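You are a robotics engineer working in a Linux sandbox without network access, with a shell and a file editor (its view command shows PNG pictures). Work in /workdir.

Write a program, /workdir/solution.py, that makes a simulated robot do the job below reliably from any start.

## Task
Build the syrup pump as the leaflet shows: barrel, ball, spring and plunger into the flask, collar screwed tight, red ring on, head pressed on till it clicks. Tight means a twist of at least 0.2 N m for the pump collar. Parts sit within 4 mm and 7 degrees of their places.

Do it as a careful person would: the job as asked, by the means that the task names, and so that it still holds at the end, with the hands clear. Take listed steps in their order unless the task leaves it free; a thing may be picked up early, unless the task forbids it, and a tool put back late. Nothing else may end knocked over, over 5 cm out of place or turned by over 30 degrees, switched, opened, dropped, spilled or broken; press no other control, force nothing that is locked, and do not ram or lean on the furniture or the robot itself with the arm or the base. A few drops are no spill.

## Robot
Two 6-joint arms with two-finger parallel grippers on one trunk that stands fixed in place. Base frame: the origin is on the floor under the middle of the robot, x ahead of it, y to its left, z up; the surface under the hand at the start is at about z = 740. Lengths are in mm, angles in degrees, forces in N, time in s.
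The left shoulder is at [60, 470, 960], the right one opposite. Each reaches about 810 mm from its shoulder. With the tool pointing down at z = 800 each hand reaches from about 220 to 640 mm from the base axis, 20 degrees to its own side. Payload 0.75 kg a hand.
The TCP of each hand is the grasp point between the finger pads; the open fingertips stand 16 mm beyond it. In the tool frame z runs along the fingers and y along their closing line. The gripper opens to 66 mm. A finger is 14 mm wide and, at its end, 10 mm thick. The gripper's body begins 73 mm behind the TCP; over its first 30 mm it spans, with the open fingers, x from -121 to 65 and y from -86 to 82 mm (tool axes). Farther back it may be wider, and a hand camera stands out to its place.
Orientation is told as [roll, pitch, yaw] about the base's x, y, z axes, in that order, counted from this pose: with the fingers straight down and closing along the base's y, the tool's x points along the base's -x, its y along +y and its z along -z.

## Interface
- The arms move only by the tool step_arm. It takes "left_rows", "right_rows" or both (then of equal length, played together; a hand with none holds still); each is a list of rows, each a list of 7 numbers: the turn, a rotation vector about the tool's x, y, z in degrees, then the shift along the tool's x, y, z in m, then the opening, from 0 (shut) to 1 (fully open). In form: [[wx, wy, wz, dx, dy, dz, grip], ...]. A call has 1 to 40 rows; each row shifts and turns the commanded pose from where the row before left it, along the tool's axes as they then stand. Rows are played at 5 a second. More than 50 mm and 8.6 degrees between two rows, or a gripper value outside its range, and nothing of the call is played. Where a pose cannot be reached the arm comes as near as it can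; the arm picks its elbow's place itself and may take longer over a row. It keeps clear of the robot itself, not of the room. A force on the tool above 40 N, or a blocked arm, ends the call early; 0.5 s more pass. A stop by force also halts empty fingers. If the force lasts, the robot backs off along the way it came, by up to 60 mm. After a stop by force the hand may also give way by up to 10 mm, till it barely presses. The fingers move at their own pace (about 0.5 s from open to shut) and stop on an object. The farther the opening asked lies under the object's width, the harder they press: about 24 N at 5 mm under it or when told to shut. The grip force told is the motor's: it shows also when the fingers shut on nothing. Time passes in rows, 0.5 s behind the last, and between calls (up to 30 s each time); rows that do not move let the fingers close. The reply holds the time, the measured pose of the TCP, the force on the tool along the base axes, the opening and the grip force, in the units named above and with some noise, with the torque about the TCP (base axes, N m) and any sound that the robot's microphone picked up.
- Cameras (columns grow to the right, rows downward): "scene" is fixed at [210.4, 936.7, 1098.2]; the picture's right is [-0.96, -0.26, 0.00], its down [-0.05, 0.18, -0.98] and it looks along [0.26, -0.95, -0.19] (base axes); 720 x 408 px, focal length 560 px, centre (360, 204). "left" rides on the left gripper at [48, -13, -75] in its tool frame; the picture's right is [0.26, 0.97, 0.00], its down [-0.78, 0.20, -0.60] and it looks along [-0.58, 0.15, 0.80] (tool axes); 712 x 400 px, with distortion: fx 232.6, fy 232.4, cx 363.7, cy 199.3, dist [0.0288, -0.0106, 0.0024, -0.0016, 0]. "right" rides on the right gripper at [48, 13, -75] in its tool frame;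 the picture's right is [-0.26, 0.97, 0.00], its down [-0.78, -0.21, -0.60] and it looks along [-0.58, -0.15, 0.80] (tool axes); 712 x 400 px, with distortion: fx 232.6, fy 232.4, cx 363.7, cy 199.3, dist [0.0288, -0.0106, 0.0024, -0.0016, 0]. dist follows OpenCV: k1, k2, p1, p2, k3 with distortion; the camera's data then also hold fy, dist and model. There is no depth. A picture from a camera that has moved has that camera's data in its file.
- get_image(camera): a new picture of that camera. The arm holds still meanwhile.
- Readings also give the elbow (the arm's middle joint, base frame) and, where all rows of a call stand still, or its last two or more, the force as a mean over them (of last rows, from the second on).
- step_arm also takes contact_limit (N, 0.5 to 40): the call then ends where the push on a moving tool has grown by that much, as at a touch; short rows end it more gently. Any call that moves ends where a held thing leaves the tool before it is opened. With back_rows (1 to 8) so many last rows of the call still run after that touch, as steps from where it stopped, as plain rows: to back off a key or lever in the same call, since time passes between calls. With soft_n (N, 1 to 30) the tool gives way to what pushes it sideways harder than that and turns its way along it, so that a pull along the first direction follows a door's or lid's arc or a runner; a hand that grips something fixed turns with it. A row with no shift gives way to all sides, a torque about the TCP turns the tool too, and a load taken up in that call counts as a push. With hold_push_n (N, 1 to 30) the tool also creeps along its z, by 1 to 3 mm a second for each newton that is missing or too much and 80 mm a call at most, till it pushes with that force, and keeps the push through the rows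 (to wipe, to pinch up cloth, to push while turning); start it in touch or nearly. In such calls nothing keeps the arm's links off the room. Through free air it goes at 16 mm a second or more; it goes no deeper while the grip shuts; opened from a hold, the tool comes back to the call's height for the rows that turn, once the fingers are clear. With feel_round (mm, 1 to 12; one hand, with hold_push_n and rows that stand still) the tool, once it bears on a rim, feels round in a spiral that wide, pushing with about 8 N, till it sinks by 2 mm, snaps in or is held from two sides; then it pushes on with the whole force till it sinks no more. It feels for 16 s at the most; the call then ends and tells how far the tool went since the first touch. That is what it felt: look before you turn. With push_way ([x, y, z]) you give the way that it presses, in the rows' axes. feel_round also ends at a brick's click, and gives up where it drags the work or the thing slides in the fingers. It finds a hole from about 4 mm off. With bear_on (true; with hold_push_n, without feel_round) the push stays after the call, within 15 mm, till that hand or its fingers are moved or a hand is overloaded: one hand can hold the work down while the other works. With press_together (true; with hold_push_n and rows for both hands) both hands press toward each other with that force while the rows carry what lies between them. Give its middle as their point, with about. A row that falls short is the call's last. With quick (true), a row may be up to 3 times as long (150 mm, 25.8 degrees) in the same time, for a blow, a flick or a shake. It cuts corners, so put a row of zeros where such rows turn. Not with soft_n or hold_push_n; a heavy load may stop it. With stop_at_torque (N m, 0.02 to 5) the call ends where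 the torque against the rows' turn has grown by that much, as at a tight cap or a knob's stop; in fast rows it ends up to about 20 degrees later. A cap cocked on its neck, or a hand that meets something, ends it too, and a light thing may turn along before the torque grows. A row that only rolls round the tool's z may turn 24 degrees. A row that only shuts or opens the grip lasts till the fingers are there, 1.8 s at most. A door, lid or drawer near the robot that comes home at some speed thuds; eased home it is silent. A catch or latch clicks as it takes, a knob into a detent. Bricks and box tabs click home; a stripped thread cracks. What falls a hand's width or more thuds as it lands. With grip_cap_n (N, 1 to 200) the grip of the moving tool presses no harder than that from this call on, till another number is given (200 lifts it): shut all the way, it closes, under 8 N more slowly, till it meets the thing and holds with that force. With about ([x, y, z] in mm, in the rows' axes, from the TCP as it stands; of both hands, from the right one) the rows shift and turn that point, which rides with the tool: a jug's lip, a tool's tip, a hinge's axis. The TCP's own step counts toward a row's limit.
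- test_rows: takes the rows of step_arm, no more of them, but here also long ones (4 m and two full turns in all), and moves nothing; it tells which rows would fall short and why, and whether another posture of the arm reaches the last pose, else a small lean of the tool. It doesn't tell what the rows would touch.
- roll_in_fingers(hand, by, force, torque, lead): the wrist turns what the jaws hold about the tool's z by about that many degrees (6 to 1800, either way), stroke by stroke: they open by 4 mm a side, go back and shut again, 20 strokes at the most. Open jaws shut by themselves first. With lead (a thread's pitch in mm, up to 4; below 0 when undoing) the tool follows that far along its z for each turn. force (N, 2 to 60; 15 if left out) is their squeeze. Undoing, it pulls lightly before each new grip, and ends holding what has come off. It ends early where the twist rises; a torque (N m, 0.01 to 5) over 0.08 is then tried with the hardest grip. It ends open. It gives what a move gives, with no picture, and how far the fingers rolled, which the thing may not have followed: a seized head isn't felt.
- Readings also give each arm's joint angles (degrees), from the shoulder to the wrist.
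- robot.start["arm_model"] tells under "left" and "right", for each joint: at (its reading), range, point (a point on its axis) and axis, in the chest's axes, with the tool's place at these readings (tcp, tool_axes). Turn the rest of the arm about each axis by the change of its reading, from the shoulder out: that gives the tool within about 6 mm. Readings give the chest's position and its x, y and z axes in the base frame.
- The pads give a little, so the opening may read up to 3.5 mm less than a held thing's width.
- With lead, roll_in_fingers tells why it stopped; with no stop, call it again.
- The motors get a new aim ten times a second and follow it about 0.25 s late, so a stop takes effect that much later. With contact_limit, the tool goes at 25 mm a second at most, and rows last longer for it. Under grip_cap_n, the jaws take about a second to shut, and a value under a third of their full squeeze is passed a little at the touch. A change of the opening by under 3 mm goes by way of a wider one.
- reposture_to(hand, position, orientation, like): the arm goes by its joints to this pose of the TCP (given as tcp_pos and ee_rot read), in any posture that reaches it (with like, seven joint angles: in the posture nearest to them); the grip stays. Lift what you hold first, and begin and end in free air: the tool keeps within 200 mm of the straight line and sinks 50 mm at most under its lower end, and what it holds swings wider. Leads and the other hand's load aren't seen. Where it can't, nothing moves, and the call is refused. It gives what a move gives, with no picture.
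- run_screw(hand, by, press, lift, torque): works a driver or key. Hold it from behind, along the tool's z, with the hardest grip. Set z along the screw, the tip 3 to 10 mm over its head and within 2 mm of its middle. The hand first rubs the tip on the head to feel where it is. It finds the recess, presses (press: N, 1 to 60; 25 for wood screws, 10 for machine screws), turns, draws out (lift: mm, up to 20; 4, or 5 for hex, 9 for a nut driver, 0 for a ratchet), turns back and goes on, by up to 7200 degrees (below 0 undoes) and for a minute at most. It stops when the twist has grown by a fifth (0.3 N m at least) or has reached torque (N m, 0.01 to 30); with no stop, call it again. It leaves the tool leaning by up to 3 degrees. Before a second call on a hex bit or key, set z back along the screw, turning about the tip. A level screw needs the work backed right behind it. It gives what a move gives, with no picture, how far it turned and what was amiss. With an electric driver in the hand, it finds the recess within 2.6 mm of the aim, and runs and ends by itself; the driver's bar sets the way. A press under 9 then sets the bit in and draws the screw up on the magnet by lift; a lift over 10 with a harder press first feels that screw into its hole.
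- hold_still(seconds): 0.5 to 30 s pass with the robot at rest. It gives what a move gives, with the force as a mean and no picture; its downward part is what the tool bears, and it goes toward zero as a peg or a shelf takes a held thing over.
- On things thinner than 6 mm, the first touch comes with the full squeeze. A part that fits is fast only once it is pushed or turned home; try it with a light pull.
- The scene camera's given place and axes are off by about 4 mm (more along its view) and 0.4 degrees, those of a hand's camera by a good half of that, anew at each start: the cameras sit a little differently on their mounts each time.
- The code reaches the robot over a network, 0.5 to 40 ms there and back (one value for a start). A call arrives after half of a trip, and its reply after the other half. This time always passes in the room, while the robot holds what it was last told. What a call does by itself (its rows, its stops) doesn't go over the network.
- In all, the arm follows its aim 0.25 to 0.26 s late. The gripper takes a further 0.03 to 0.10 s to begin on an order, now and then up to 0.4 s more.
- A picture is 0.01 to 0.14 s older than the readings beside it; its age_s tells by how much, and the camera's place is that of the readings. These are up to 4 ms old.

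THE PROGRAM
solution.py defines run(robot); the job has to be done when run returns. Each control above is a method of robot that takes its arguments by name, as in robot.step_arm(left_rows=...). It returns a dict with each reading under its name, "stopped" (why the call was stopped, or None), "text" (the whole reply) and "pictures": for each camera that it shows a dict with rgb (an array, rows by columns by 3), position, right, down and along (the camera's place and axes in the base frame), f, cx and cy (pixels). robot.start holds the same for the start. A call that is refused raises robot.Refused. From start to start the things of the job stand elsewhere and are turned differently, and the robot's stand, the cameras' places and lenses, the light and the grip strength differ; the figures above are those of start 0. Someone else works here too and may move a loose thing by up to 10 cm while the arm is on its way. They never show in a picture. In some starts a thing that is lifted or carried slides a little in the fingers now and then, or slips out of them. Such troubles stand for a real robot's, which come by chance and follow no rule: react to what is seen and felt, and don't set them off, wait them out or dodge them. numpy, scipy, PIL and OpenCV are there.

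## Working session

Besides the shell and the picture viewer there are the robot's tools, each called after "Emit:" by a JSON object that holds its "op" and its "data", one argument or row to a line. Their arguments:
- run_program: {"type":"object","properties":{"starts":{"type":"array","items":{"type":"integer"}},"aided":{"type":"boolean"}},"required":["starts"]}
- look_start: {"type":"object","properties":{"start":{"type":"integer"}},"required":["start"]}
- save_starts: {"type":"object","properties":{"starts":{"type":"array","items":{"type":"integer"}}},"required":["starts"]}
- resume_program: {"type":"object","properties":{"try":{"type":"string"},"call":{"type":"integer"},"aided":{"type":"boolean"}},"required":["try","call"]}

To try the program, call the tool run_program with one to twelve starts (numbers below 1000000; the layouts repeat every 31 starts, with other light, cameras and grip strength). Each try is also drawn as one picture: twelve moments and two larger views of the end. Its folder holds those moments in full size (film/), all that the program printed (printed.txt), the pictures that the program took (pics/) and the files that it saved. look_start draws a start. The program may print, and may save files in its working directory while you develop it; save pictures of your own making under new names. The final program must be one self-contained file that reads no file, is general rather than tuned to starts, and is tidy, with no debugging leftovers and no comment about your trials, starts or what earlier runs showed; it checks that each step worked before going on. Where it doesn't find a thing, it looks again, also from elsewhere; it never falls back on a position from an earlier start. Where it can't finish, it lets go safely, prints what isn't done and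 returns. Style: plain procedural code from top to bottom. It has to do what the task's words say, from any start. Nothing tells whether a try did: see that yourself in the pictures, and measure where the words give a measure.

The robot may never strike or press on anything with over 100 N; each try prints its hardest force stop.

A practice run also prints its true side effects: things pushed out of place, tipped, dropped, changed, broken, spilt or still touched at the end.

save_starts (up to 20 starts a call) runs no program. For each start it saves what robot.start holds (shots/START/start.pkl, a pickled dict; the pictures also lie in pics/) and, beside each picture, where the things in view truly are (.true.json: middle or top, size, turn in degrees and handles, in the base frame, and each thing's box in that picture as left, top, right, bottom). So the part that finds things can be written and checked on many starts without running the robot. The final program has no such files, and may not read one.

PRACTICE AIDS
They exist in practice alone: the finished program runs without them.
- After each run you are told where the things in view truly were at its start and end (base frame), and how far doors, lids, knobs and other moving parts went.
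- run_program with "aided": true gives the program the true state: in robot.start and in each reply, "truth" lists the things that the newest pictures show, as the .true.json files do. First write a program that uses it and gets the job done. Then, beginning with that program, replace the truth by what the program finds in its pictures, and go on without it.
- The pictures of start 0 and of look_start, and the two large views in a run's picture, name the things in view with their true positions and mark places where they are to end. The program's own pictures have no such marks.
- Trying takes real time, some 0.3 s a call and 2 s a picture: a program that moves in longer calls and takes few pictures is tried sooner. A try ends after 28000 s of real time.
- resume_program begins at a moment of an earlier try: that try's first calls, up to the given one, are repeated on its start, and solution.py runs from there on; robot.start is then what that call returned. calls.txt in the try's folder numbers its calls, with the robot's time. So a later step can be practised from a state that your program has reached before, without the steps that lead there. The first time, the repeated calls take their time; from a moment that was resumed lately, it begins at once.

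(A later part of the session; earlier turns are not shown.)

```bash
cd /workdir && cat src/10_core.py src/15_shapes.py
```

```text
"""Builds the syrup pump: barrel, ball, spring, plunger, collar, ring and head go onto the flask.

Lengths are in mm, angles in degrees. A pose is a pair (place, axes) in the base frame.
"""
import cv2
import numpy as np
from scipy import ndimage
from scipy.spatial.transform import Rotation

HANDS = ("left", "right")
SIDE = {"left": 1, "right": -1}
OTHER = {"left": "right", "right": "left"}
UP = np.array([0.0, 0.0, 1.0])
TABLE_Z, BOARD_Z = 740.0, 748.0
FULL_OPEN = 66.0

STATE = {}


class Trouble(Exception):
    """A step did not work out; it can be tried again."""


class Hopeless(Exception):
    """The job can't be finished."""


# ---------------------------------------------------------------- geometry

def unit(v):
    v = np.asarray(v, float)
    return v / (np.linalg.norm(v, axis=-1, keepdims=True) + 1e-12)


def turn(vector):
    return Rotation.from_rotvec(vector, degrees=True).as_matrix()


def turn_of(axes):
    return Rotation.from_matrix(axes).as_rotvec(degrees=True)


def about_y(angle):
    c, s = np.cos(np.radians(angle)), np.sin(np.radians(angle))
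    return np.array([[c, 0, s], [0, 1, 0], [-s, 0, c]])


def about_z(angle):
    c, s = np.cos(np.radians(angle)), np.sin(np.radians(angle))
    return np.array([[c, -s, 0], [s, c, 0], [0, 0, 1]])


def heading(angle):
    return about_z(angle)[:, 0]


def bearing(v):
    return np.degrees(np.arctan2(v[1], v[0]))


def wrap(angle):
    return (angle + 180) % 360 - 180


def angle_between(a, b):
    return np.degrees(np.arccos(np.clip(unit(a) @ unit(b), -1, 1)))


def frame_on(axis):
    """Axes whose z is the given direction."""
    z = unit(axis)
    x = unit(np.cross([0, 1, 0] if abs(z[1]) < 0.9 else [1, 0, 0], z))
    return np.column_stack([x, np.cross(z, x), z])


def circle(count):
    angles = np.linspace(0, 2 * np.pi, count, endpoint=False)
    return np.column_stack([np.cos(angles), np.sin(angles), 0 * angles])


def chain(outer, inner):
    return outer[0] + outer[1] @ inner[0], outer[1] @ inner[1]


def relative(outer, pose):
    return (pose[0] - outer[0]) @ outer[1], outer[1].T @ pose[1]


def carry(pose, points):
    return pose[0] + np.asarray(points, float) @ pose[1].T


def moved(pose, shift):
    return pose[0] + shift, pose[1]


def spun(pose, point, angle):
    """The pose turned about the upright line through the point."""
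    return point + about_z(angle) @ (pose[0] - point), about_z(angle) @ pose[1]


def best_of(entries, count=1):
    """The entries with the highest first values."""
    return sorted(entries, key=lambda entry: -entry[0])[:count]


def cheapest_first(entries):
    return sorted(entries, key=lambda entry: entry[0])


def solve(misfit, x, spread, scale, rounds=4, noise=0.5):
    """Robust least squares. The unknowns are expected at zero, give or take their spread.

    Returns the unknowns, the misfits left and the unknowns' covariance.
    """
    x, spread = np.array(x, float), np.array(spread, float)
    for _ in range(rounds):
        errors = misfit(x)
        slopes = np.array([(misfit(x + 1e-3 * step) - errors) * 1e3 for step in np.eye(len(x))])
        step = np.zeros(len(x))
        for _ in range(4):
            weighted = slopes / (1 + ((errors + step @ slopes) / scale) ** 2) / noise ** 2
            normal = weighted @ slopes.T + np.diag(spread ** -2)
            step = -np.linalg.solve(normal, weighted @ errors + x / spread ** 2)
        x = x + step
    return x, misfit(x), np.linalg.inv(normal)


# ---------------------------------------------------------------- the arms' kinematics

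UPPER_ARM = np.array([59.55, 0.0, 300.0])
FOREARM, WRIST_TO_TCP = 300.0, 199.8
TOOL_DOWN = np.diag([-1.0, 1.0, -1.0])
JOINT_LOW = np.array([-60, -60, 20, -160, 14, -168])
JOINT_HIGH = np.array([130, 69.5, 160, 160, 120, 168])
JOINT_GIVE = np.array([0.6, 0.25, 0.25, 1, 1, 2])  # degrees for each N m


def shoulder(hand):
    return np.array([60.0, 470.0 * SIDE[hand], 960.0])


def links(hand, q):
    """The elbow, the wrist, the tool's axes and the six joint axes."""
    s = SIDE[hand]
    waist = about_z(-s * q[0])
    fore = waist @ about_y(q[1] + q[2])
    rolled = fore @ about_z(-s * q[3])
    tool = rolled @ about_y(q[4]) @ about_z(-s * q[5])
    elbow = shoulder(hand) + waist @ about_y(q[1]) @ UPPER_ARM
    axes = np.array([-s * UP, waist[:, 1], waist[:, 1], -s * fore[:, 2], rolled[:, 1], -s * tool[:, 2]])
    return elbow, elbow + FOREARM * fore[:, 2], tool, axes


def forward(hand, q):
    _, wrist, tool, _ = links(hand, q)
    return wrist + WRIST_TO_TCP * tool[:, 2], tool


def inverse(hand, place, axes):
    """The joint angles for a pose; out of reach, those of the stretched arm."""
    s = SIDE[hand]
    wrist = place - WRIST_TO_TCP * axes[:, 2] - shoulder(hand)
    upper = np.linalg.norm(UPPER_ARM)
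    crook = np.arctan2(UPPER_ARM[0], UPPER_ARM[2])
    bend = np.arccos(np.clip((wrist @ wrist - upper ** 2 - FOREARM ** 2) / (2 * upper * FOREARM), -1, 1))
    lean = np.arctan2(np.hypot(*wrist[:2]), wrist[2])
    lean -= np.arctan2(FOREARM * np.sin(bend), upper + FOREARM * np.cos(bend))
    q = np.degrees([-s * np.arctan2(wrist[1], wrist[0]), lean - crook, bend + crook])
    m = (about_z(-s * q[0]) @ about_y(q[1] + q[2])).T @ axes
    return np.r_[q, np.degrees([-s * np.arctan2(m[1, 2], m[0, 2]), np.arccos(np.clip(m[2, 2], -1, 1)),
                                -s * np.arctan2(m[2, 1], -m[2, 0])])]


def weight_torque(hand, q):
    """The torque of the arm's own weight on each joint, N m."""
    elbow, wrist, tool, axes = links(hand, q)
    base = shoulder(hand)
    points = np.array([base, base, elbow, wrist, wrist, wrist])
    centres = np.array([(base + elbow) / 2, 0.45 * elbow + 0.55 * wrist, wrist + tool @ [-10, 0, 90]])
    carried = np.array([[0.8, 0.7, 0.9]] * 2 + [[0, 0.7, 0.9]] + [[0, 0, 0.9]] * 3)
    moment = carried @ centres - carried.sum(1)[:, None] * points
    return 0.00981 * (moment[:, 0] * axes[:, 1] - moment[:, 1] * axes[:, 0])


def joint_error(hand, q):
    """What the joints truly stand beyond their readings."""
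    arm = STATE[hand]
    return arm["offsets"] + arm["flex"] * (weight_torque(hand, q) - [0, 7, 3.8, 0, 0, 0])


def true_pose(hand, q):
    return forward(hand, q + joint_error(hand, q))


def joints_for(hand, place, axes):
    """The readings at which the tool truly has this pose."""
    q = inverse(hand, place, axes)
    return q - joint_error(hand, q)


def joint_margin(q):
    return min((q - JOINT_LOW).min(), (JOINT_HIGH - q).min())


def sag_and_drag(hand, q):
    """How far each joint hangs beyond its command, and how far friction makes it trail."""
    load = weight_torque(hand, q)
    sag = load * [0, 0.158, 0.145, 0.4, 0.2, 0] - [0, 0, 0, 0, 0.04, 0]
    return sag, np.array([0.29, 0.1 + 0.087 * abs(load[1]), 0.47, 0.2, 0.15, 0.3])


# ---------------------------------------------------------------- moving

def take_reply(reply):
    STATE["reply"] = reply
    for hand in HANDS:
        axes = Rotation.from_euler("xyz", reply[hand + "_ee_rot"], degrees=True).as_matrix() @ TOOL_DOWN
        STATE[hand]["q"] = inverse(hand, np.array(reply[hand + "_tcp_pos"], float), axes)
        STATE[hand]["width"] = reply[hand + "_grip_width"]
    return reply


def begin(robot):
    STATE.clear()
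    STATE.update({"robot": robot, "things": {}, "built": [], "unchecked": [], "ruled_out": [], "last place": {},
                  "board": np.zeros(3), "leaflet": None})
    for hand in HANDS:
        STATE[hand] = {"offsets": np.zeros(6), "flex": np.zeros(6), "mount": np.zeros(6), "grip": FULL_OPEN,
                       "holds": None, "rows": 0, "first picture": robot.start["pictures"][hand]}
    take_reply(robot.start)
    for hand in HANDS:
        STATE[hand]["command"] = STATE[hand]["q"].copy()


def tool_pose(hand):
    return true_pose(hand, STATE[hand]["q"])


def play(hand, commands):
    """Sends joint commands, one a row. Returns why the arm was stopped, if it was."""
    arm = STATE[hand]
    rows = []
    place, axes = forward(hand, arm["command"])
    for q in commands:
        goal, goal_axes = forward(hand, q)
        spin = turn_of(axes.T @ goal_axes)
        count = int(max(np.linalg.norm(goal - place) / 48, np.linalg.norm(spin) / 8.4)) + 1
        for k in range(count):
            shift = (axes @ turn(spin * k / count)).T @ (goal - place) / count / 1000
            rows.append([float(v) for v in (*(spin / count), *shift, arm["grip"] / FULL_OPEN)])
        place, axes = goal, goal_axes
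    arm["command"], arm["rows"] = np.array(commands[-1]), arm["rows"] + len(rows)
    for k in range(0, len(rows), 40):
        reply = take_reply(STATE["robot"].step_arm(**{hand + "_rows": rows[k:k + 40]}))
        if reply["stopped"] or "out of reach" in reply["text"]:
            lose_command(hand)
            return reply["stopped"] or "out of reach"
    return None


def lose_command(hand):
    """After a move that the robot steered itself, the command is only known roughly."""
    arm = STATE[hand]
    arm["command"] = arm["q"] - sag_and_drag(hand, arm["q"])[0]
    arm["rows"] = np.inf


def renew_command(hand):
    """In free air, gives the arm an absolute command at the place where it stands: the sum of many rows drifts."""
    arm = STATE[hand]
    command = arm["q"] - sag_and_drag(hand, arm["q"])[0]
    place, axes = forward(hand, command)
    angles = Rotation.from_matrix(axes @ TOOL_DOWN).as_euler("xyz", degrees=True)
    try:
        take_reply(STATE["robot"].reposture_to(hand=hand, position=place.tolist(), orientation=angles.tolist(),
                                               like=np.insert(command, 2, 0).tolist()))
    except STATE["robot"].Refused:
        return
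    arm["command"], arm["rows"] = command, 0


def follow(hand, path):
    """Leads the joints along a list of readings, making up for sag and friction."""
    commands, last, way = [], STATE[hand]["q"].copy(), np.zeros(6)
    for q in path:
        shifted = abs(q - last) > 0.08
        way[shifted] = np.sign(q - last)[shifted]
        last[shifted] = q[shifted]
        sag, drag = sag_and_drag(hand, q)
        commands.append(q - sag + way * drag)
    return play(hand, commands)


def joint_path(hand, start, goal, step=35.0):
    """Readings along a move by the joints, gentle at its ends."""
    rough = [forward(hand, start + (goal - start) * t) for t in np.linspace(0, 1, 7)]
    length = sum(max(np.linalg.norm(b[0] - a[0]) / step, np.linalg.norm(turn_of(a[1].T @ b[1])) / 7)
                 for a, b in zip(rough, rough[1:]))
    shares = np.cumsum([0.5] + [1.0] * int(length) + [0.5, 0.2])
    return [start + (goal - start) * t for t in shares / shares[-1]]


def straight_path(hand, start, goal, step=10.0):
    """Readings along a straight move between two true poses."""
    spin = turn_of(start[1].T @ goal[1])
    count = int(max(np.linalg.norm(goal[0] - start[0]) / step, np.linalg.norm(spin) / 5)) + 1
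    return [joints_for(hand, start[0] + (goal[0] - start[0]) * t, start[1] @ turn(spin * t))
            for t in np.arange(1, count + 1) / count]


def move_straight(hand, pose, step):
    stopped = follow(hand, straight_path(hand, tool_pose(hand), pose, step))
    if stopped:
        raise Trouble(f"the {hand} arm was stopped: {stopped}")


def joint_levers(hand, q, point):
    """How a point that rides with the tool moves for a degree at each joint."""
    here = carry(true_pose(hand, q), point)
    return np.column_stack([(carry(true_pose(hand, q + 0.01 * e), point) - here) * 100 for e in np.eye(6)])


def settle(hand, pose, point=(0, 0, 10), level=0.8, height=1.5, tries=8):
    """Works a point of the tool to where this pose has it, against friction. Returns what is left to go."""
    arm = STATE[hand]
    goal, aim = joints_for(hand, *pose), carry(pose, point)
    extra = np.zeros(6)
    for _ in range(tries):
        miss = aim - carry(tool_pose(hand), point)
        if np.hypot(*miss[:2]) < level and abs(miss[2]) < height or np.linalg.norm(miss) > 12:
            break
        step = np.where(abs(goal - arm["q"]) > [0.35, 0.6, 0.7, 1.2, 1.2, 1.0], goal - arm["q"], 0)
        levers = joint_levers(hand, arm["q"], point)
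        weights = np.array([1, 1, 1 if abs(miss[2]) > height else 0.1])
        freedom = np.array([0.15, 0.5 if abs(miss[2]) > height else 0.02, 0.15, 1, 1, 0.01])
        scaled = weights[:, None] * levers * freedom
        step += freedom * np.linalg.solve(scaled.T @ scaled + 0.1 * np.eye(6), scaled.T @ (weights * (miss - levers @ step)))
        way = np.sign(step) * (abs(step) * np.linalg.norm(levers, axis=0) > 0.25) + np.sign(step) * (abs(step) > 0.9)
        way = np.sign(way)
        extra = np.where(way * extra > 0, extra, 0)
        sag, drag = sag_and_drag(hand, arm["q"])
        wanted = arm["q"] + step
        if play(hand, [np.where(way != 0, wanted - sag + [0.8, 0.8, 0.8, 0.5, 0.5, 0.8] * way * drag + extra, arm["command"])]):
            break
        extra = np.clip(extra + 0.7 * (wanted - arm["q"]) * (way != 0), -0.6, 0.6)
    return aim - carry(tool_pose(hand), point)


def bearing_down(hand, q, force):
    """The command that makes the tool press down with about this force while it stands at these readings."""
    sag, drag = sag_and_drag(hand, q)
    torque = -force * np.degrees(joint_levers(hand, q, (0, 0, 10))[2]) / 1000
    return q - sag + JOINT_GIVE * torque + drag * np.sign(torque) * [0, 1, 1, 0, 0, 0] * min(force / 4, 1)


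def set_grip(hand, width):
    arm = STATE[hand]
    arm["grip"] = float(np.clip(width, 0, FULL_OPEN))
    play(hand, [arm["command"]] * 2)
    if arm["grip"] > 0 and abs(arm["width"] - arm["grip"]) > 2:
        play(hand, [arm["command"]] * 2)
    return arm["width"]


# ---------------------------------------------------------------- the parts' shapes

def turned(*corners):
    """A solid turned about z, from the corners (radius, height) of its section, counter-clockwise."""
    return np.array(corners, float), (np.zeros(3), np.eye(3))


def rod(start, end, radius):
    along = np.subtract(end, start)
    length = np.linalg.norm(along)
    return turned((0, 0), (radius, 0), (radius, length), (0, length))[0], (np.array(start, float), frame_on(along))


SHAPES = {
    "flask": [turned((0, 0), (47.5, 0), (47.5, 98), (45.1, 108), (37.5, 119), (16.7, 132), (16.7, 150), (12.5, 150),
                     (12.5, 100), (0, 100))],
    "barrel": [turned((0, 0), (4, 0), (4, 60), (11.75, 68), (11.75, 135), (16, 135), (16, 138), (10.4, 138),
                      (9, 136.5), (9, 72), (0, 72))],
    "ball": [turned(*[(6 * np.sin(a), 6 - 6 * np.cos(a)) for a in np.linspace(0, np.pi, 13)])],
    "spring": [turned((6.3, 0), (7.6, 0), (7.6, 30), (6.3, 30))],
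    "plunger": [turned((0, 0), (8.5, 0), (8.5, 10.5), (5, 10.5), (5, 73), (4, 74), (0, 74))],
    "collar": [turned((18, 0), (21.5, 0), (21.5, 20), (5.65, 20), (5.65, 17), (18, 17))],
    "ring": [turned((5.7, 0), (11, 0), (11, 13), (5.7, 13))],
    "head": [turned((5.3, 0), (11, 0), (11, 17), (16, 17), (16, 27), (14, 29), (0, 29), (0, 12), (5.3, 12)),
             rod((14, 0, 21.5), (47, 0, 20.8), 3.75), rod((46, 0, 21.3), (52.5, 0, 10.3), 3.7)],
}
HEIGHT = {name: solids[0][0][:, 1].max() for name, solids in SHAPES.items()}


def solids_of(name, pose):
    return [(profile, chain(pose, local)) for profile, local in SHAPES[name]]


def middle_of(name, pose):
    return carry(pose, (0, 0, HEIGHT[name] / 2))


def inside_profile(profile, r, z):
    a, b = profile, np.roll(profile, -1, 0)
    a, b = a[a[:, 1] != b[:, 1]], b[a[:, 1] != b[:, 1]]
    share = (z[..., None] - a[:, 1]) / (b[:, 1] - a[:, 1])
    return ((share >= 0) & (share < 1) & (r[..., None] < a[:, 0] + share * (b[:, 0] - a[:, 0]))).sum(-1) % 2 == 1


def distance_to(solid, points):
    """How far each point is from the solid; below zero inside it."""
    profile, (place, axes) = solid
    local = (points - place) @ axes
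    spots = np.column_stack([np.hypot(local[:, 0], local[:, 1]), local[:, 2]])
    steps = np.roll(profile, -1, 0) - profile
    offsets = spots[:, None] - profile
    shares = np.clip((offsets * steps).sum(2) / (steps * steps).sum(1), 0, 1)
    distance = np.linalg.norm(offsets - shares[..., None] * steps, axis=2).min(1)
    return np.where(inside_profile(profile, *spots.T), -distance, distance)


def surface_points(solids, spacing):
    points = []
    for profile, pose in solids:
        for a, b in zip(profile, np.roll(profile, -1, 0)):
            for r, z in np.linspace(a, b, int(np.linalg.norm(b - a) / spacing) + 1, endpoint=False):
                points.append(carry(pose, r * circle(4 * int(np.ceil(1.6 * r / spacing)) or 1) + z * UP))
    return np.vstack(points)


SURFACE = {name: surface_points(solids, 1.5) for name, solids in SHAPES.items()}
```

```bash
cd /workdir && cat src/20_camera.py src/30_calibrate.py src/40_outline.py
```

```text
# ---------------------------------------------------------------- the hand cameras

LEFT_CAMERA_PLACE = np.array([47.8, -12.7, -74.85])
LEFT_CAMERA_AXES = Rotation.from_matrix(np.array([[0.2558, 0.9667, 0.0], [-0.776, 0.2054, -0.5965],
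                                                  [-0.5766, 0.1526, 0.8026]]).T).as_matrix()


def camera_in_tool(hand):
    mirror = np.array([1, SIDE[hand], 1])
    axes = mirror[:, None] * LEFT_CAMERA_AXES * [SIDE[hand], 1, 1]
    mount = STATE[hand]["mount"]
    return LEFT_CAMERA_PLACE * mirror + mount[:3], turn(mount[3:]) @ axes


def camera_pose(hand, q):
    place, axes = true_pose(hand, q)
    offset, twist = camera_in_tool(hand)
    return place + axes @ offset, axes @ twist


def project(view, points, pose=None):
    place, axes = view["pose"] if pose is None else pose
    lens = view["lens"]
    seen = (np.asarray(points, float) - place) @ axes
    depth = np.maximum(seen[..., 2], 0.01)
    x, y = seen[..., 0] / depth, seen[..., 1] / depth
    k1, k2, p1, p2 = lens["dist"][:4]
    r2 = np.minimum(x * x + y * y, 4.2)
    gain = 1 + k1 * r2 + k2 * r2 * r2
    near = r2 < 4.2
    return np.stack([lens["f"] * (x * gain + near * (2 * p1 * x * y + p2 * (r2 + 2 * x * x))) + lens["cx"],
                     lens["fy"] * (y * gain + near * (p1 * (r2 + 2 * y * y) + 2 * p2 * x * y)) + lens["cy"]], -1)


def rays(view, pixels):
    """Directions of pixels in the camera's own axes."""
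    lens = view["lens"]
    pixels = np.asarray(pixels, float)
    a, b = (pixels[..., 0] - lens["cx"]) / lens["f"], (pixels[..., 1] - lens["cy"]) / lens["fy"]
    k1, k2, p1, p2 = lens["dist"][:4]
    x, y = a, b
    for _ in range(8):
        r2 = np.minimum(x * x + y * y, 4.2)
        gain = 1 + k1 * r2 + k2 * r2 * r2
        x, y = (a - 2 * p1 * x * y - p2 * (r2 + 2 * x * x)) / gain, (b - p1 * (r2 + 2 * y * y) - 2 * p2 * x * y) / gain
    return np.stack([x, y, np.ones_like(x)], -1)


def on_plane(pose, directions, height):
    d = directions @ pose[1].T
    return pose[0] + d * ((height - pose[0][2]) / np.minimum(d[..., 2], -1e-3))[..., None]


def sample(image, pixels):
    """The picture's values at these pixels; zero outside it."""
    flat = np.clip(np.asarray(pixels, np.float32).reshape(-1, 2), -9999, 9999)
    padded = np.zeros(((len(flat) // 1024 + 1) * 1024, 2), np.float32)
    padded[:len(flat)] = flat
    values = cv2.remap(image, padded.reshape(-1, 1024, 2), None, cv2.INTER_LINEAR, borderMode=cv2.BORDER_CONSTANT)
    return values.reshape((-1,) + image.shape[2:])[:len(flat)].reshape(np.shape(pixels)[:-1] + image.shape[2:])


def blur(image, sigma):
    return cv2.GaussianBlur(image.astype(np.float32), (0, 0), sigma)


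def make_view(hand, picture):
    arm = STATE[hand]
    return {"hand": hand, "rgb": np.asarray(picture["rgb"], np.float32), "q": arm["q"].copy(), "width": arm["width"],
            "lens": {key: picture[key] for key in ("f", "fy", "cx", "cy", "dist")}, "pose": camera_pose(hand, arm["q"]),
            "load": solids_of(arm["holds"], arm["in_hand"]) if arm["holds"] else []}


def blank_view(hand):
    """What the hand's camera could see as the fingers stand, in the tool's axes and with no picture."""
    view = make_view(hand, STATE[hand]["first picture"])
    free_of_fingers(view)
    return dict(view, pose=camera_in_tool(hand))


def look(hand):
    return make_view(hand, STATE["robot"].get_image(camera=hand)["pictures"][hand])


# One finger in the tool's axes, y counted from its pad: the corners of the tip, and the far ends of the
# two long edges that the camera sees. FINGER_PIECES are convex pieces that together cover the finger.
FINGER_EDGES = np.array([[8.77, 0.33, 17.34], [-1.13, -0.08, 16.29], [20.04, 26.13, -39.86], [-28.84, 7.68, -60.23]])
FINGER_PIECES = [np.vstack([FINGER_EDGES, [19, 8, -60]]),
                 np.array([[17.2 + 10.5 * np.cos(a), y, -49 + 10.5 * np.sin(a)]
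                           for a in np.radians(np.arange(-90, 91, 30)) for y in (6.5, 27.5)]),
                 np.array([[x, y, z] for x, z in ((19.7, -48), (19.7, -75), (-29, -60), (-29, -72)) for y in (7, 27.5)])]


def on_finger(points, width, side):
    return (points + [0, width / 2, 0]) * [1, side, 1]


def fill_hull(mask, pixels, value):
    corners = cv2.convexHull(np.clip(pixels * 16, -60000, 60000).astype(np.int32))
    cv2.fillConvexPoly(mask, corners, value, shift=4)


def blot_out(mask, view, points, pose):
    """Sets the mask to zero where a camera at this pose sees the hull of the points."""
    points = points[(points - pose[0]) @ pose[1][:, 2] > 15]
    if len(points) > 2:
        fill_hull(mask, project(view, points, pose), 0)


def blot_out_solids(mask, view, solids, pose):
    for profile, frame in solids:
        rings = carry(frame, profile[:, :1, None] * circle(16) + profile[:, 1:, None] * UP)
        for pair in zip(rings, np.roll(rings, -1, 0)):
            blot_out(mask, view, np.vstack(pair), pose)


def free_of_fingers(view):
    """1 where the picture shows something other than the hand's own fingers and what they hold."""
    if "free" not in view:
        mask, pose = np.ones(view["rgb"].shape[:2], np.uint8), camera_in_tool(view["hand"])
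        for side in (-1, 1):
            for piece in FINGER_PIECES:
                fill_hull(mask, project(view, on_finger(piece, view["width"], side), pose), 0)
        blot_out_solids(mask, view, view["load"], pose)
        view["free"] = cv2.erode(mask, np.ones((7, 7)), borderValue=1).astype(np.float32)
    return view["free"]


def whitened(view):
    """The picture divided by the colour of the table top."""
    if "white" not in view:
        rows, columns = view["rgb"].shape[:2]
        grid = np.stack(np.meshgrid(np.arange(4, columns, 8), np.arange(4, rows, 8)), -1).reshape(-1, 2)
        x, y, _ = on_plane(view["pose"], rays(view, grid), TABLE_Z).T
        free = sample(free_of_fingers(view), grid) > 0.5
        table = free & (x > 240) & (x < 740) & (y > -400) & (y < 480)
        colours = sample(view["rgb"], grid[table if table.sum() > 60 else free])
        light = colours.sum(1)
        low, high = np.percentile(light, [82, 96])
        view["white"] = view["rgb"] / np.median(colours[(light >= low) & (light <= high)], 0).astype(np.float32)
    return view["white"]


def step_along(image, pixels, normals, reach, sign=1):
    """Looks along each normal for the steepest rise (sign -1: fall, 0: either). Returns offsets and heights."""
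    spots = np.arange(-reach - 1.5, reach + 1.6, 0.5)
    values = sample(image, pixels[:, None] + normals[:, None] * spots[None, :, None])
    rise = values[:, 4:] - values[:, :-4]
    if rise.ndim == 3:
        rise = np.linalg.norm(rise, axis=2) / np.sqrt(3)
    else:
        sign = np.broadcast_to(sign, len(pixels))[:, None]
        rise = np.where(sign == 0, abs(rise), rise * sign)
    rows = np.arange(len(pixels))
    best = (rise[:, 1:-1] * (1 - 0.4 * (spots[3:-3] / reach) ** 2)).argmax(1) + 1
    before, peak, after = rise[rows, best - 1], rise[rows, best], rise[rows, best + 1]
    fine = np.clip(0.25 * (before - after) / np.minimum(before - 2 * peak + after, -1e-6), -0.5, 0.5)
    return spots[best + 2] + fine, np.where((peak >= before) & (peak >= after), peak, 0)


def normals_of(view, points, tangents, pose=None):
    pixels = project(view, points, pose)
    along = unit(project(view, points + 0.1 * tangents, pose) - pixels)
    return pixels, np.column_stack([-along[:, 1], along[:, 0]])


# ---------------------------------------------------------------- calibration

BOARD_HALF = np.array([160.0, 135.0])
USUAL_FLEX = np.array([0, 0.01, 0.08, 0, 0.05, 0])


def finger_outline(width):
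    points, tangents = [], []
    for side in (-1, 1):
        for a, b, shares in ((0, 2, np.linspace(0.08, 0.6, 10)), (1, 0, np.linspace(0.25, 0.75, 4)),
                             (3, 1, np.linspace(0.15, 0.95, 12))):
            edge = FINGER_EDGES[b] - FINGER_EDGES[a]
            points.append(on_finger(FINGER_EDGES[a] + shares[:, None] * edge, width, side))
            tangents.append(np.tile(-side * unit(edge) * [1, side, 1], (len(shares), 1)))
    return np.vstack(points), np.vstack(tangents)


def calibrate_mount(hand, views):
    """Finds how the camera sits on the hand from the outline of the open fingers."""
    arm = STATE[hand]
    greys = [blur(view["rgb"].mean(2), 0.6) for view in views]
    for reach in (16, 10, 6, 3, 2):
        marks = []
        for view, grey in zip(views, greys):
            points, tangents = finger_outline(view["width"])
            pixels, normals = normals_of(view, points, tangents, camera_in_tool(hand))
            light = np.percentile(grey[:120], 75)
            offsets, heights = step_along(np.minimum(grey, 0.5 * light) if reach > 3 else grey, pixels, normals, reach)
            good = heights > 0.1 * light
            marks.append((view, points[good], (pixels + normals * offsets[:, None])[good], normals[good]))

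        def misfit(mount):
            arm["mount"] = mount
            pose = camera_in_tool(hand)
            return np.concatenate([((project(view, points, pose) - seen) * normals).sum(1)
                                   for view, points, seen, normals in marks])

        arm["mount"] = solve(misfit, arm["mount"], [4, 4, 4, 0.35, 0.35, 0.35], max(0.4, reach / 6), 2)[0]


def board_colour(view):
    """True where the picture has the blue-grey of the parts board."""
    white = blur(whitened(view), 1.2) + 0.02
    tint = np.log(white[..., 2] / white[..., 0])
    return (tint > 0.065) & (tint < 0.3) & (white[..., 1] > 0.3) & (white[..., 1] < 0.95) & (free_of_fingers(view) > 0)


def board_rim(view):
    """Pixels at which the board meets the lighter table, with their outward normals."""
    mask = cv2.morphologyEx(board_colour(view).astype(np.uint8), cv2.MORPH_OPEN, np.ones((5, 5)))
    contours = [c[:, 0].astype(float) for c in cv2.findContours(mask, cv2.RETR_EXTERNAL, cv2.CHAIN_APPROX_NONE)[0]
                if cv2.contourArea(c) > 800]
    if not contours:
        return np.zeros((0, 2)), np.zeros((0, 2))
    pixels = np.vstack([c[::5] for c in contours])
    along = unit(np.vstack([(np.roll(c, -7, 0) - np.roll(c, 7, 0))[::5] for c in contours]))
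    normals = np.column_stack([-along[:, 1], along[:, 0]])
    red = blur(whitened(view)[..., 0], 0.7)
    offsets, heights = step_along(red, pixels, normals, 4)
    pixels = pixels + normals * offsets[:, None]
    good = (heights > 0.08) & (sample(red, pixels + 4 * normals) > 1.12 * sample(red, pixels - 4 * normals))
    for way in (-5, 5):
        good &= sample(free_of_fingers(view), pixels + way * normals) > 0.99
    return pixels[good], normals[good]


def rough_board(views):
    xs, ys = np.arange(180, 760, 4.0), np.arange(-460, 240, 4.0)
    grid = np.stack(np.meshgrid(xs, ys, [BOARD_Z], indexing="ij"), -1)[:, :, 0]
    votes = sum(2 * sample(board_colour(view).astype(np.float32), project(view, grid))
                - sample(free_of_fingers(view), project(view, grid)) for view in views)
    fit = ndimage.uniform_filter(np.clip(votes / 2, -1, 1), (BOARD_HALF / 2).astype(int), mode="constant", cval=-1)
    i, j = np.unravel_index(fit.argmax(), fit.shape)
    return np.array([xs[i], ys[j], 0.0]) if fit.max() > 0.2 else None


def rim_misfit(pose, directions, nudged):
    """How far, in pixels, the seen rim lies off the nearest side of the board."""
    board = STATE["board"]
    axes = about_z(board[2])[:2, :2]
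    eye = (pose[0][:2] - board[:2]) @ axes
    rows = np.arange(len(directions))
    spots = (on_plane(pose, directions, BOARD_Z)[:, :2] - board[:2]) @ axes
    outward = (on_plane(pose, nudged, BOARD_Z)[:, :2] - board[:2]) @ axes - spots
    axis = (abs(abs(spots) - BOARD_HALF)).argmin(1)
    side = np.sign(spots[rows, axis])
    facing = side * eye[axis] > BOARD_HALF[axis]
    deeper = (pose[0][2] - TABLE_Z) / (pose[0][2] - BOARD_Z)
    place = eye[axis] + (spots[rows, axis] - eye[axis]) * np.where(facing, deeper, 1)
    return (side * place - BOARD_HALF[axis]) / np.maximum(side * outward[rows, axis], 0.5)


def calibrate_joints(views):
    """Finds the joints' errors and the board's place that make all views of its rim agree. Returns whether they do."""
    for view in views:
        view["pose"] = camera_pose(view["hand"], view["q"])
    board = rough_board(views)
    if board is None:
        return False
    rims = [(view, rays(view, pixels), rays(view, pixels + normals))
            for view in views for pixels, normals in [board_rim(view)] if len(pixels)]
    spread = np.r_[np.tile([1, 0.7, 0.7, 2.5, 1.5, 2.5, 0.05, 0.1, 0.1, 0.1, 0.5], 2), 100, 100, 10]

    def misfit(x):
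        for hand, part in zip(HANDS, (x[:10], x[11:21])):
            STATE[hand]["offsets"], STATE[hand]["flex"] = part[:6], np.r_[0, part[6:], 0] + USUAL_FLEX
        STATE["board"] = board + x[22:]
        return np.concatenate([rim_misfit(camera_pose(view["hand"], view["q"]), seen, nudged)
                               + x[10 if view["hand"] == "left" else 21] for view, seen, nudged in rims])

    x = np.zeros(len(spread))
    for scale in (12, 4, 1.2, 0.5):
        x, errors, _ = solve(misfit, x, spread, scale, 3, max(scale, 1.5))
    for view in views:
        view["pose"] = camera_pose(view["hand"], view["q"])
    return np.median(abs(errors)) < 1.5


# ---------------------------------------------------------------- fitting outlines to pictures

def hidden_by(solid, points, eye):
    """Whether the solid stands between each point and the eye."""
    profile, (place, axes) = solid
    points, eye = (points - place) @ axes, (eye - place) @ axes
    way = unit(eye - points)
    flat = (way[:, :2] ** 2).sum(1) + 1e-9
    middle = -(points[:, :2] * way[:, :2]).sum(1) / flat
    half = np.sqrt(np.maximum(middle ** 2 - ((points[:, :2] ** 2).sum(1) - profile[:, 0].max() ** 2) / flat, 0))
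    ends = np.sort(([profile[:, 1].min(), profile[:, 1].max()] - points[:, 2:]) / (way[:, 2:] + 1e-9), 1)
    first = np.maximum(np.maximum(middle - half, ends[:, 0]), 0)
    last = np.minimum(np.minimum(middle + half, ends[:, 1]), np.linalg.norm(eye - points, axis=1))
    hidden = last > first
    if not hidden.any():
        return hidden
    steps = first[hidden, None] + (last - first)[hidden, None] * np.linspace(0.02, 0.98, 25)
    spots = points[hidden, None] + way[hidden, None] * steps[..., None]
    hidden[hidden] = inside_profile(profile, np.hypot(spots[..., 0], spots[..., 1]), spots[..., 2]).any(1)
    return hidden


def solid_edges(solid, eye, spacing):
    """Points, tangents and outward directions on those rims and contours of a solid that face the eye."""
    profile, pose = solid
    eye = (eye - pose[0]) @ pose[1]
    steps = np.roll(profile, -1, 0) - profile
    along = unit(steps)
    normals = along[:, ::-1] * [1, -1]
    far = np.hypot(*eye[:2]) + 1e-6
    level = (normals * (profile - [0, eye[2]])).sum(1)
    rows = []
    for k, (r, z) in enumerate(profile):
        if r > 0.01:
            count = int(2 * np.pi * r / spacing) + 6
            angles = (np.arange(count) + 0.5) * 2 * np.pi / count
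            before, after = (normals[j, 0] * far * np.cos(angles) > level[j] for j in (k - 1, k))
            convex = normals[k - 1] @ along[k] < 0
            sharp = along[k - 1] @ along[k] < 0.8
            lift = unit(normals[k - 1] + normals[k])
            rows += [(r, z, a, *lift, 0, 0, 1) for a in angles[((before ^ after) & convex) | (before & after & sharp)]]
        if abs(level[k]) < normals[k, 0] * far:
            count = int(np.linalg.norm(steps[k]) / spacing + 0.7)
            angle = np.arccos(level[k] / (normals[k, 0] * far))
            rows += [(*(profile[k] + (j + 0.5) / count * steps[k]), side * angle, *normals[k], *along[k], 0)
                     for j in range(count) for side in (-1, 1)]
    r, z, angle, lift_r, lift_z, along_r, along_z, round_about = np.array(rows).reshape(-1, 8).T[..., None]
    angle = angle + np.arctan2(eye[1], eye[0])
    out = np.hstack([np.cos(angle), np.sin(angle), 0 * angle])
    return (carry(pose, r * out + z * UP), (along_r * out + along_z * UP + round_about * np.cross(UP, out)) @ pose[1].T,
            (lift_r * out + lift_z * UP) @ pose[1].T)


def edges_seen(view, solids, blockers=(), spacing=2.5, anywhere=False):
    """Points and tangents on the edges that this view shows of the solids; spacing is in pixels.

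    With anywhere, edges outside the picture or behind the fingers are kept.
    """
    eye = view["pose"][0]
    step = spacing * max(np.linalg.norm(eye - solids[0][1][0]), 80) / view["lens"]["f"]
    points, tangents, lifts = (np.vstack(part) for part in zip(*[solid_edges(solid, eye, step) for solid in solids]))
    seen = (sample(free_of_fingers(view), project(view, points)) > 0.99) | anywhere
    for solid in [*solids, *blockers]:
        seen[seen] = ~hidden_by(solid, (points + 0.15 * lifts)[seen], eye)
    return points[seen], tangents[seen]


def edge_picture(view):
    """The picture on a scale on which steps in dark and in light places count alike."""
    if "edges" not in view:
        view["edges"] = blur(np.sqrt(whitened(view) + 0.02), 0.6)
    return view["edges"]


def fit_pose(views, solids_at, spread, reaches=(5, 3, 2, 1.5), start=None, blockers=(), looseness=0.3):
    """Moves solids till their edges lie on those in the pictures.

    solids_at(x) gives the solids for unknowns x, which are expected at zero give or take their spread.
    Each camera may be off its place by about looseness. Returns x, the share of edges met and x's covariance.
    """
    size = len(spread)
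    spread = np.r_[spread, [looseness] * 3 * len(views)]
    x = np.r_[np.zeros(size) if start is None else start, np.zeros(3 * len(views))]
    for reach in reaches:
        marks, wanted, solids = [], 0, solids_at(x[:size])
        for k, view in enumerate(views):
            pose = moved(view["pose"], x[size + 3 * k:][:3])
            points, tangents = edges_seen(view, solids, blockers)
            wanted += len(points)
            if len(points):
                pixels, normals = normals_of(view, points, tangents, pose)
                offsets, heights = step_along(edge_picture(view), pixels, normals, reach)
                owners = np.argmin([abs(distance_to(solid, points)) for solid in solids], 0)
                for j, (_, frame) in enumerate(solids):
                    good = (heights > 0.02) & (owners == j)
                    marks.append((k, j, (points[good] - frame[0]) @ frame[1],
                                  (pixels + normals * offsets[:, None])[good], normals[good]))
        if wanted < 10:
            return x[:size], 0.0, np.diag(spread[:size] ** 2)

        def misfit(x):
            solids = solids_at(x[:size])
            return np.concatenate([((project(views[k], carry(solids[j][1], local) - x[size + 3 * k:][:3]) - seen)
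                                    * normals).sum(1) for k, j, local, seen, normals in marks])

        x, errors, covariance = solve(misfit, x, spread, reach / 4, 1, max(reach / 2, 1))
    return x[:size], (abs(errors) < 0.7).sum() / wanted, covariance[:size, :size]


def nudged(pose, x, pivot):
    """The pose shifted by x[:3] and turned by x[3:6] about the point of its axis at the height pivot."""
    axes = turn(x[3:6]) @ pose[1]
    return pose[0] + x[:3] + pivot * (pose[1] - axes)[:, 2], axes


def slopes_of(picture):
    return cv2.Sobel(picture, -1, 1, 0, scale=1 / 8), cv2.Sobel(picture, -1, 0, 1, scale=1 / 8)


def edge_field(view, sigma):
    """At each pixel the direction of its edge (as a doubled angle, shorter if faint) and whether it can be seen."""
    if sigma not in view:
        across, down = slopes_of(edge_picture(view))
        field = np.dstack([(across * across - down * down).mean(2), (2 * across * down).mean(2)])
        slope = np.sqrt(np.linalg.norm(field, axis=2, keepdims=True))
        free = free_of_fingers(view)[..., None]
        view[sigma] = blur(np.dstack([free * field / (slope * (slope + 0.015) + 1e-9), free]), sigma)
    return view[sigma]


def agreement(views, edges_of, shifts, sigma):
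    """For each shift, how well the pictures bear out the edges that edges_of(view) gives: 0 not at all, 1 fully."""
    votes, count = np.zeros(len(shifts)), 20.0
    for view in views:
        points, tangents = edges_of(view)
        if len(points):
            x, y = normals_of(view, points, tangents)[1].T
            field = sample(edge_field(view, sigma), project(view, points + shifts[:, None]))
            votes, count = votes + field[..., 0] @ (x * x - y * y) + field[..., 1] @ (2 * x * y), count + field[..., 2].sum(1)
    return votes / count


def shifts_within(reach, step):
    """A grid of shifts; reach is how far it goes along each axis."""
    lines = [step * np.arange(-int(limit / step), int(limit / step) + 1) for limit in reach]
    return np.stack(np.meshgrid(*lines, indexing="ij"), -1).reshape(-1, 3)


def coil_edges(pose, count):
    """Points and tangents that run round the spring as its coils do."""
    angles, heights = 2.4 * np.arange(count), np.linspace(1, 29, count)
    outward = np.column_stack([np.cos(angles), np.sin(angles), 0 * angles])
    return carry(pose, 7 * outward + np.outer(heights, UP)), np.cross(UP, outward) @ pose[1].T


def best_shift(views, solids, shifts, sigma, blockers=(), toll=0.0):
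    """The agreement at the shift of the solids that the pictures bear out best, less a toll a mm, and that shift."""
    def edges_of(view):
        points, tangents = edges_seen(view, solids, blockers, 2 * sigma, True)
        if solids[0][0] is SHAPES["spring"][0][0]:
            return [np.vstack(pair) for pair in zip((points, tangents), coil_edges(solids[0][1], len(points)))]
        return points, tangents

    scores = agreement(views, edges_of, shifts, sigma) - toll * np.linalg.norm(shifts, axis=1)
    return scores.max(), shifts[scores.argmax()]
```

```bash
cd /workdir && cat src/50_room.py src/55_travel.py 
```

```text
# ---------------------------------------------------------------- keeping clear of things

HOLDERS = ((105, 5, 13, 8), (105, -75, 8, 45), (20, 40, 4.5, 11), (-100, 5, 4.5, 11), (-100, -75, 6.5, 12))
LEAFLET_HALF_WIDTH, LEAFLET_DEPTH, LEAFLET_HEIGHT = 210.0, 198.0, 267.0
LEAFLET_SLOPE = np.array([0.5, 0.0, 0.866])
STAND_FRONT, STAND_TOP, TABLE_FRONT = 190.0, 850.0, 220.0


def box_points(low, high, spacing):
    lines = [np.linspace(a, b, int((b - a) / spacing) + 2) for a, b in zip(low, high)]
    grid = np.stack(np.meshgrid(*lines), -1).reshape(-1, 3)
    return grid[((grid == low) | (grid == high)).any(1)]


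def finger_points():
    points = []
    for z in (17, 13, 8, 2, -5, -13, -22, -31, -40, -50, -62, -73):
        low = np.interp(z, [-60, 17], [-29, -1.5])
        high = np.interp(z, [-73, -58, -43, -38, 17], [20, 28, 28, 20, 9])
        inner, outer = np.interp(z, [-60, 17], [7, 0]), np.interp(z, [-40, 17], [27.5, 4])
        points += [(x, y, z) for x in np.linspace(low, high, 3 if z > 0 else 4) for y in (inner, outer)]
    return np.array(points)


FINGER_POINTS = finger_points()
BODY_POINTS = np.vstack([box_points((-29, -80, -106), (24, 80, -74), 18), box_points((-116, -30, -130), (-70, 30, -92), 20),
                         box_points((-28, -28, -215), (28, 28, -120), 28)])
CAMERA_POINTS = box_points((42, -23, -93), (63, -4, -73), 11)


def board_pose():
    return np.r_[STATE["board"][:2], BOARD_Z], about_z(STATE["board"][2])


def past_board_edge(points):
    place, axes = board_pose()
    return (abs(((points - place) @ axes)[..., :2]) - BOARD_HALF).max(-1)


def floor_under(points):
    return np.where(past_board_edge(points) < 0, BOARD_Z, TABLE_Z)


def holders():
    return [rod(*carry(board_pose(), [(x, y, 0), (x, y, height)]), radius) for x, y, radius, height in HOLDERS]


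def standing_solids(but=()):
    return holders() + [solid for name, pose in STATE["things"].items() if name not in but
                        for solid in solids_of(name, pose)]


def leaflet_distance(points):
    if STATE["leaflet"] is None:
        return np.full(len(points), 100.0)
    place, axes = STATE["leaflet"]
    x, y, z = ((points - place) @ axes).T
    front = z * LEAFLET_SLOPE[0] - x * LEAFLET_SLOPE[2]
    return np.max([front, abs(y) - LEAFLET_HALF_WIDTH, z - LEAFLET_HEIGHT, x - LEAFLET_DEPTH], 0)


def floor_distance(points):
    return np.minimum(points[:, 2] - TABLE_Z, np.maximum(points[:, 2] - BOARD_Z, past_board_edge(points)))


def gap_to(solids, points, radii=0.0, enough=30.0):
    """The least distance from balls round these points to the solids, as far as it is under enough."""
    radii = np.broadcast_to(radii, len(points))
    for solid in solids:
        profile, (place, axes) = solid
        middle = profile[:, 1].max() / 2
        near = np.linalg.norm(points - place - middle * axes[:, 2], axis=1) - radii \
            < np.hypot(profile[:, 0].max(), middle) + enough
        if near.any():
            enough = min(enough, (distance_to(solid, points[near]) - radii[near]).min())
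    return enough


def hand_points(hand, width):
    """Balls that cover the hand, the fingers' first, in the tool's axes, with their radii."""
    fingers = np.vstack([on_finger(FINGER_POINTS, width, side) for side in (-1, 1)])
    body = np.vstack([BODY_POINTS, CAMERA_POINTS * [1, SIDE[hand], 1]])
    return np.vstack([fingers, body]), np.repeat([0.0, 3.0], [len(fingers), len(body)])


def arm_points(hand, q, width):
    """Balls that cover the hand and the forearm, with their radii."""
    elbow, wrist, axes, _ = links(hand, q + joint_error(hand, q))
    points, radii = hand_points(hand, width)
    points = carry((wrist + WRIST_TO_TCP * axes[:, 2], axes), points)
    return np.vstack([points, np.linspace(wrist, elbow, 9)]), np.r_[radii, np.full(9, 40.0)]


def arm_gaps(hand, q, width, solids, load=None):
    """How far the arm, with the points of its load, is from the things, and how far from the table."""
    points, radii = arm_points(hand, q, width)
    if load is not None:
        points, radii = np.vstack([points, carry(true_pose(hand, q), load)]), np.r_[radii, np.zeros(len(load))]
    stand = np.maximum(points[:, 0] - STAND_FRONT, points[:, 2] - STAND_TOP)
    room = (np.minimum(leaflet_distance(points) - 8, stand) - radii).min()
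    return gap_to(solids, points, radii, min(room, 30.0)), (floor_distance(points) - radii).min()


# ---------------------------------------------------------------- getting about

PARK = np.array([18.0, -12.0, 112.0, 0.0, 81.0, 18.0])
REST = np.array([0.0, -18.0, 106.0, 0.0, 92.0, 0.0])


def reachable(hand, pose, margin=0.0):
    """The readings for this pose, or None where the arm can't take it."""
    q = joints_for(hand, *pose)
    return q if joint_margin(q) > margin else None


def posture_cost(q):
    """Low for readings that are far from the joints' limits."""
    return max(14 - joint_margin(q), 0) / 6 + abs(q[3]) / 150 + abs(q[5]) / 150


def load_of(hand):
    """Points, in the tool's axes, on what the hand holds."""
    arm = STATE[hand]
    return surface_points(solids_of(arm["holds"], arm["in_hand"]), 12) if arm["holds"] else None


def is_clear(hand, path, width, solids, load=None, things=6.0, table=4.0):
    for q in path:
        if joint_margin(q) < -3:
            return False
        to_things, to_table = arm_gaps(hand, q, width, solids, load)
        if to_things < things or to_table < table:
            return False
    return True


def plan_way(hand, start, goal, width, solids, load):
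    """The stops of a move by the joints that keeps clear of everything, or None."""
    def leg(a, b):
        path = joint_path(hand, a, b, 14)
        places = np.array([forward(hand, q)[0] for q in path])
        margins = np.min([0.3 * np.linalg.norm(places - place, axis=1) + gap for place, gap in ends], 0)
        return all(is_clear(hand, [q], width, solids, load, margin, margin)
                   for q, margin in zip(path, np.minimum(margins, 22)))

    ends = [(forward(hand, q)[0], min(*arm_gaps(hand, q, width, solids, load), 12) - 4) for q in (start, goal)]
    if ends[1][1] < -3:
        return None
    if leg(start, goal):
        return [goal]
    lifts = [k * np.array([0, -1, bend, 0, 0, 0]) for bend in (0, 0.7, -0.7) for k in (3, 7, 13, 22, 34)]
    outs, backs = ([q] + [q + lift for lift in lifts if leg(q, q + lift)] for q in (start, goal))
    for i, j in sorted(np.ndindex(len(outs), len(backs)),
                       key=lambda pair: abs(outs[pair[0]] - start).sum() + abs(backs[pair[1]] - goal).sum()):
        if leg(outs[i], backs[j]):
            return [outs[i]] * (i > 0) + [backs[j]] + [goal] * (j > 0)
    return None


def travel(hand, goal):
    """Takes the arm through free air to these readings."""
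    arm = STATE[hand]
    if arm["rows"] > 70:
        renew_command(hand)
    stops = plan_way(hand, arm["q"], goal, arm["width"], standing_solids(), load_of(hand))
    if stops is None:
        raise Trouble(f"the {hand} arm finds no clear way")
    legs = zip([arm["q"]] + stops, stops)
    stopped = follow(hand, [q for a, b in legs for q in joint_path(hand, a, b, 25 if arm["holds"] else 35)])
    if not stopped and abs(arm["q"] - goal).max() > 3:
        lose_command(hand)
        stopped = "it fell short"
    if stopped:
        raise Trouble(f"the {hand} arm was stopped on its way: {stopped}")


def park(hand):
    if abs(STATE[hand]["q"] - PARK).max() > 3:
        travel(hand, PARK)


def way_out(hand, tool, width, solids, load=None):
    """The straight shift that best takes the hand from this pose into free air, after the room it has on the way."""
    level = unit(np.cross(UP, tool[1][:, 1]))
    ways = [UP, -tool[1][:, 2]] + [unit(rise * UP + side * level) for rise in (2, 0.8, 0.2) for side in (-1, 1)]
    found = []
    for rank, way in enumerate(ways):
        room = 4.0
        for length in range(7, 100, 7):
            q = reachable(hand, moved(tool, length * way), -1)
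            if q is None:
                break
            gap = min(arm_gaps(hand, q, width, solids, load))
            room = min(room, gap)
            if length > 30 and gap > 12:
                found.append((room - 0.05 * rank, length * way))
                break
        if found and found[-1][0] > 3.5:
            break
    return best_of(found)[0] if found else (-1.0, 15 * UP)


def back_off(hand):
    """Takes the hand straight out from among the things."""
    arm, tool = STATE[hand], tool_pose(hand)
    solids, load = standing_solids(), load_of(hand)
    if min(arm_gaps(hand, arm["q"], arm["width"], solids, load)) < 12:
        move_straight(hand, moved(tool, way_out(hand, tool, arm["width"], solids, load)[1]), 5)


def reach_in(hand, tool, width):
    """Brings the open fingers straight in to this pose."""
    arm = STATE[hand]
    shift = way_out(hand, tool, width, standing_solids())[1]
    if arm["grip"] > width:
        set_grip(hand, width)
    travel(hand, joints_for(hand, *moved(tool, shift)))
    if arm["grip"] < width:
        set_grip(hand, width)
    move_straight(hand, moved(tool, 9 * unit(shift)), 5)
    settle(hand, moved(tool, 9 * unit(shift)), level=1.5, height=4, tries=4)
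    move_straight(hand, tool, 2)
    if np.linalg.norm(settle(hand, tool, level=1.5, height=1.8)) > 4.5:
        raise Trouble(f"something is in the way of the {hand} hand")


def two_looks(hand, tool, solids, blockers):
    """Two views of the solids from near this pose of the tool, as full and as far apart as can be."""
    arm, blank = STATE[hand], blank_view(hand)
    middle = np.mean([carry(pose, (0, 0, profile[:, 1].max())) for profile, pose in solids], 0)
    stands = []
    for shift in np.vstack([radius * circle(12) + lift * UP for radius, lift in ((38, 0), (34, 24), (16, 10), (45, 60))]):
        q = reachable(hand, moved(tool, shift), 1)
        if q is not None and is_clear(hand, [q], arm["width"], standing_solids(), load_of(hand), 8, 8):
            view = dict(blank, pose=camera_pose(hand, q))
            stands.append((len(edges_seen(view, solids, blockers)[0]), q, view["pose"][0] - middle))
    if not stands:
        raise Trouble(f"the {hand} hand has no room to look")
    most = best_of(stands)[0][0] + 1
    pairs = [((min(a[0], b[0]) + 0.3 * (a[0] + b[0])) / most + angle_between(a[2], b[2]) / 35, a[1], b[1])
             for a in stands for b in stands]
    views = []
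    for q in sorted(best_of(pairs)[0][1:], key=lambda q: -forward(hand, q)[0][2]):
        travel(hand, q)
        views.append(look(hand))
    return views


def look_from(hand, eye, target):
    """A view of the target with the camera at eye, or None if the arm can't get there."""
    arm, blank = STATE[hand], blank_view(hand)
    camera, options = blank["pose"][0], []
    for angle in range(0, 360, 15):
        for tilt in (-35, -20, 0, 20, 40):
            axes = about_z(angle) @ about_y(180 - tilt)
            way = unit(target - eye) @ axes
            aside = angle_between(way, (0, 0, 55) - camera)
            q = reachable(hand, (eye - axes @ camera, axes), 2) if aside < 22 else None
            if q is not None and sample(blank["free"], project(blank, camera + 200 * way)) > 0.99:
                options.append((aside / 10 + posture_cost(q) + abs(q - arm["q"]).max() / 100, q))
    for _, q in cheapest_first(options):
        if is_clear(hand, [q], arm["width"], standing_solids(), load_of(hand), 12, 12) \
                and plan_way(hand, arm["q"], q, arm["width"], standing_solids(), load_of(hand)):
            travel(hand, q)
            return look(hand)
    return None
```

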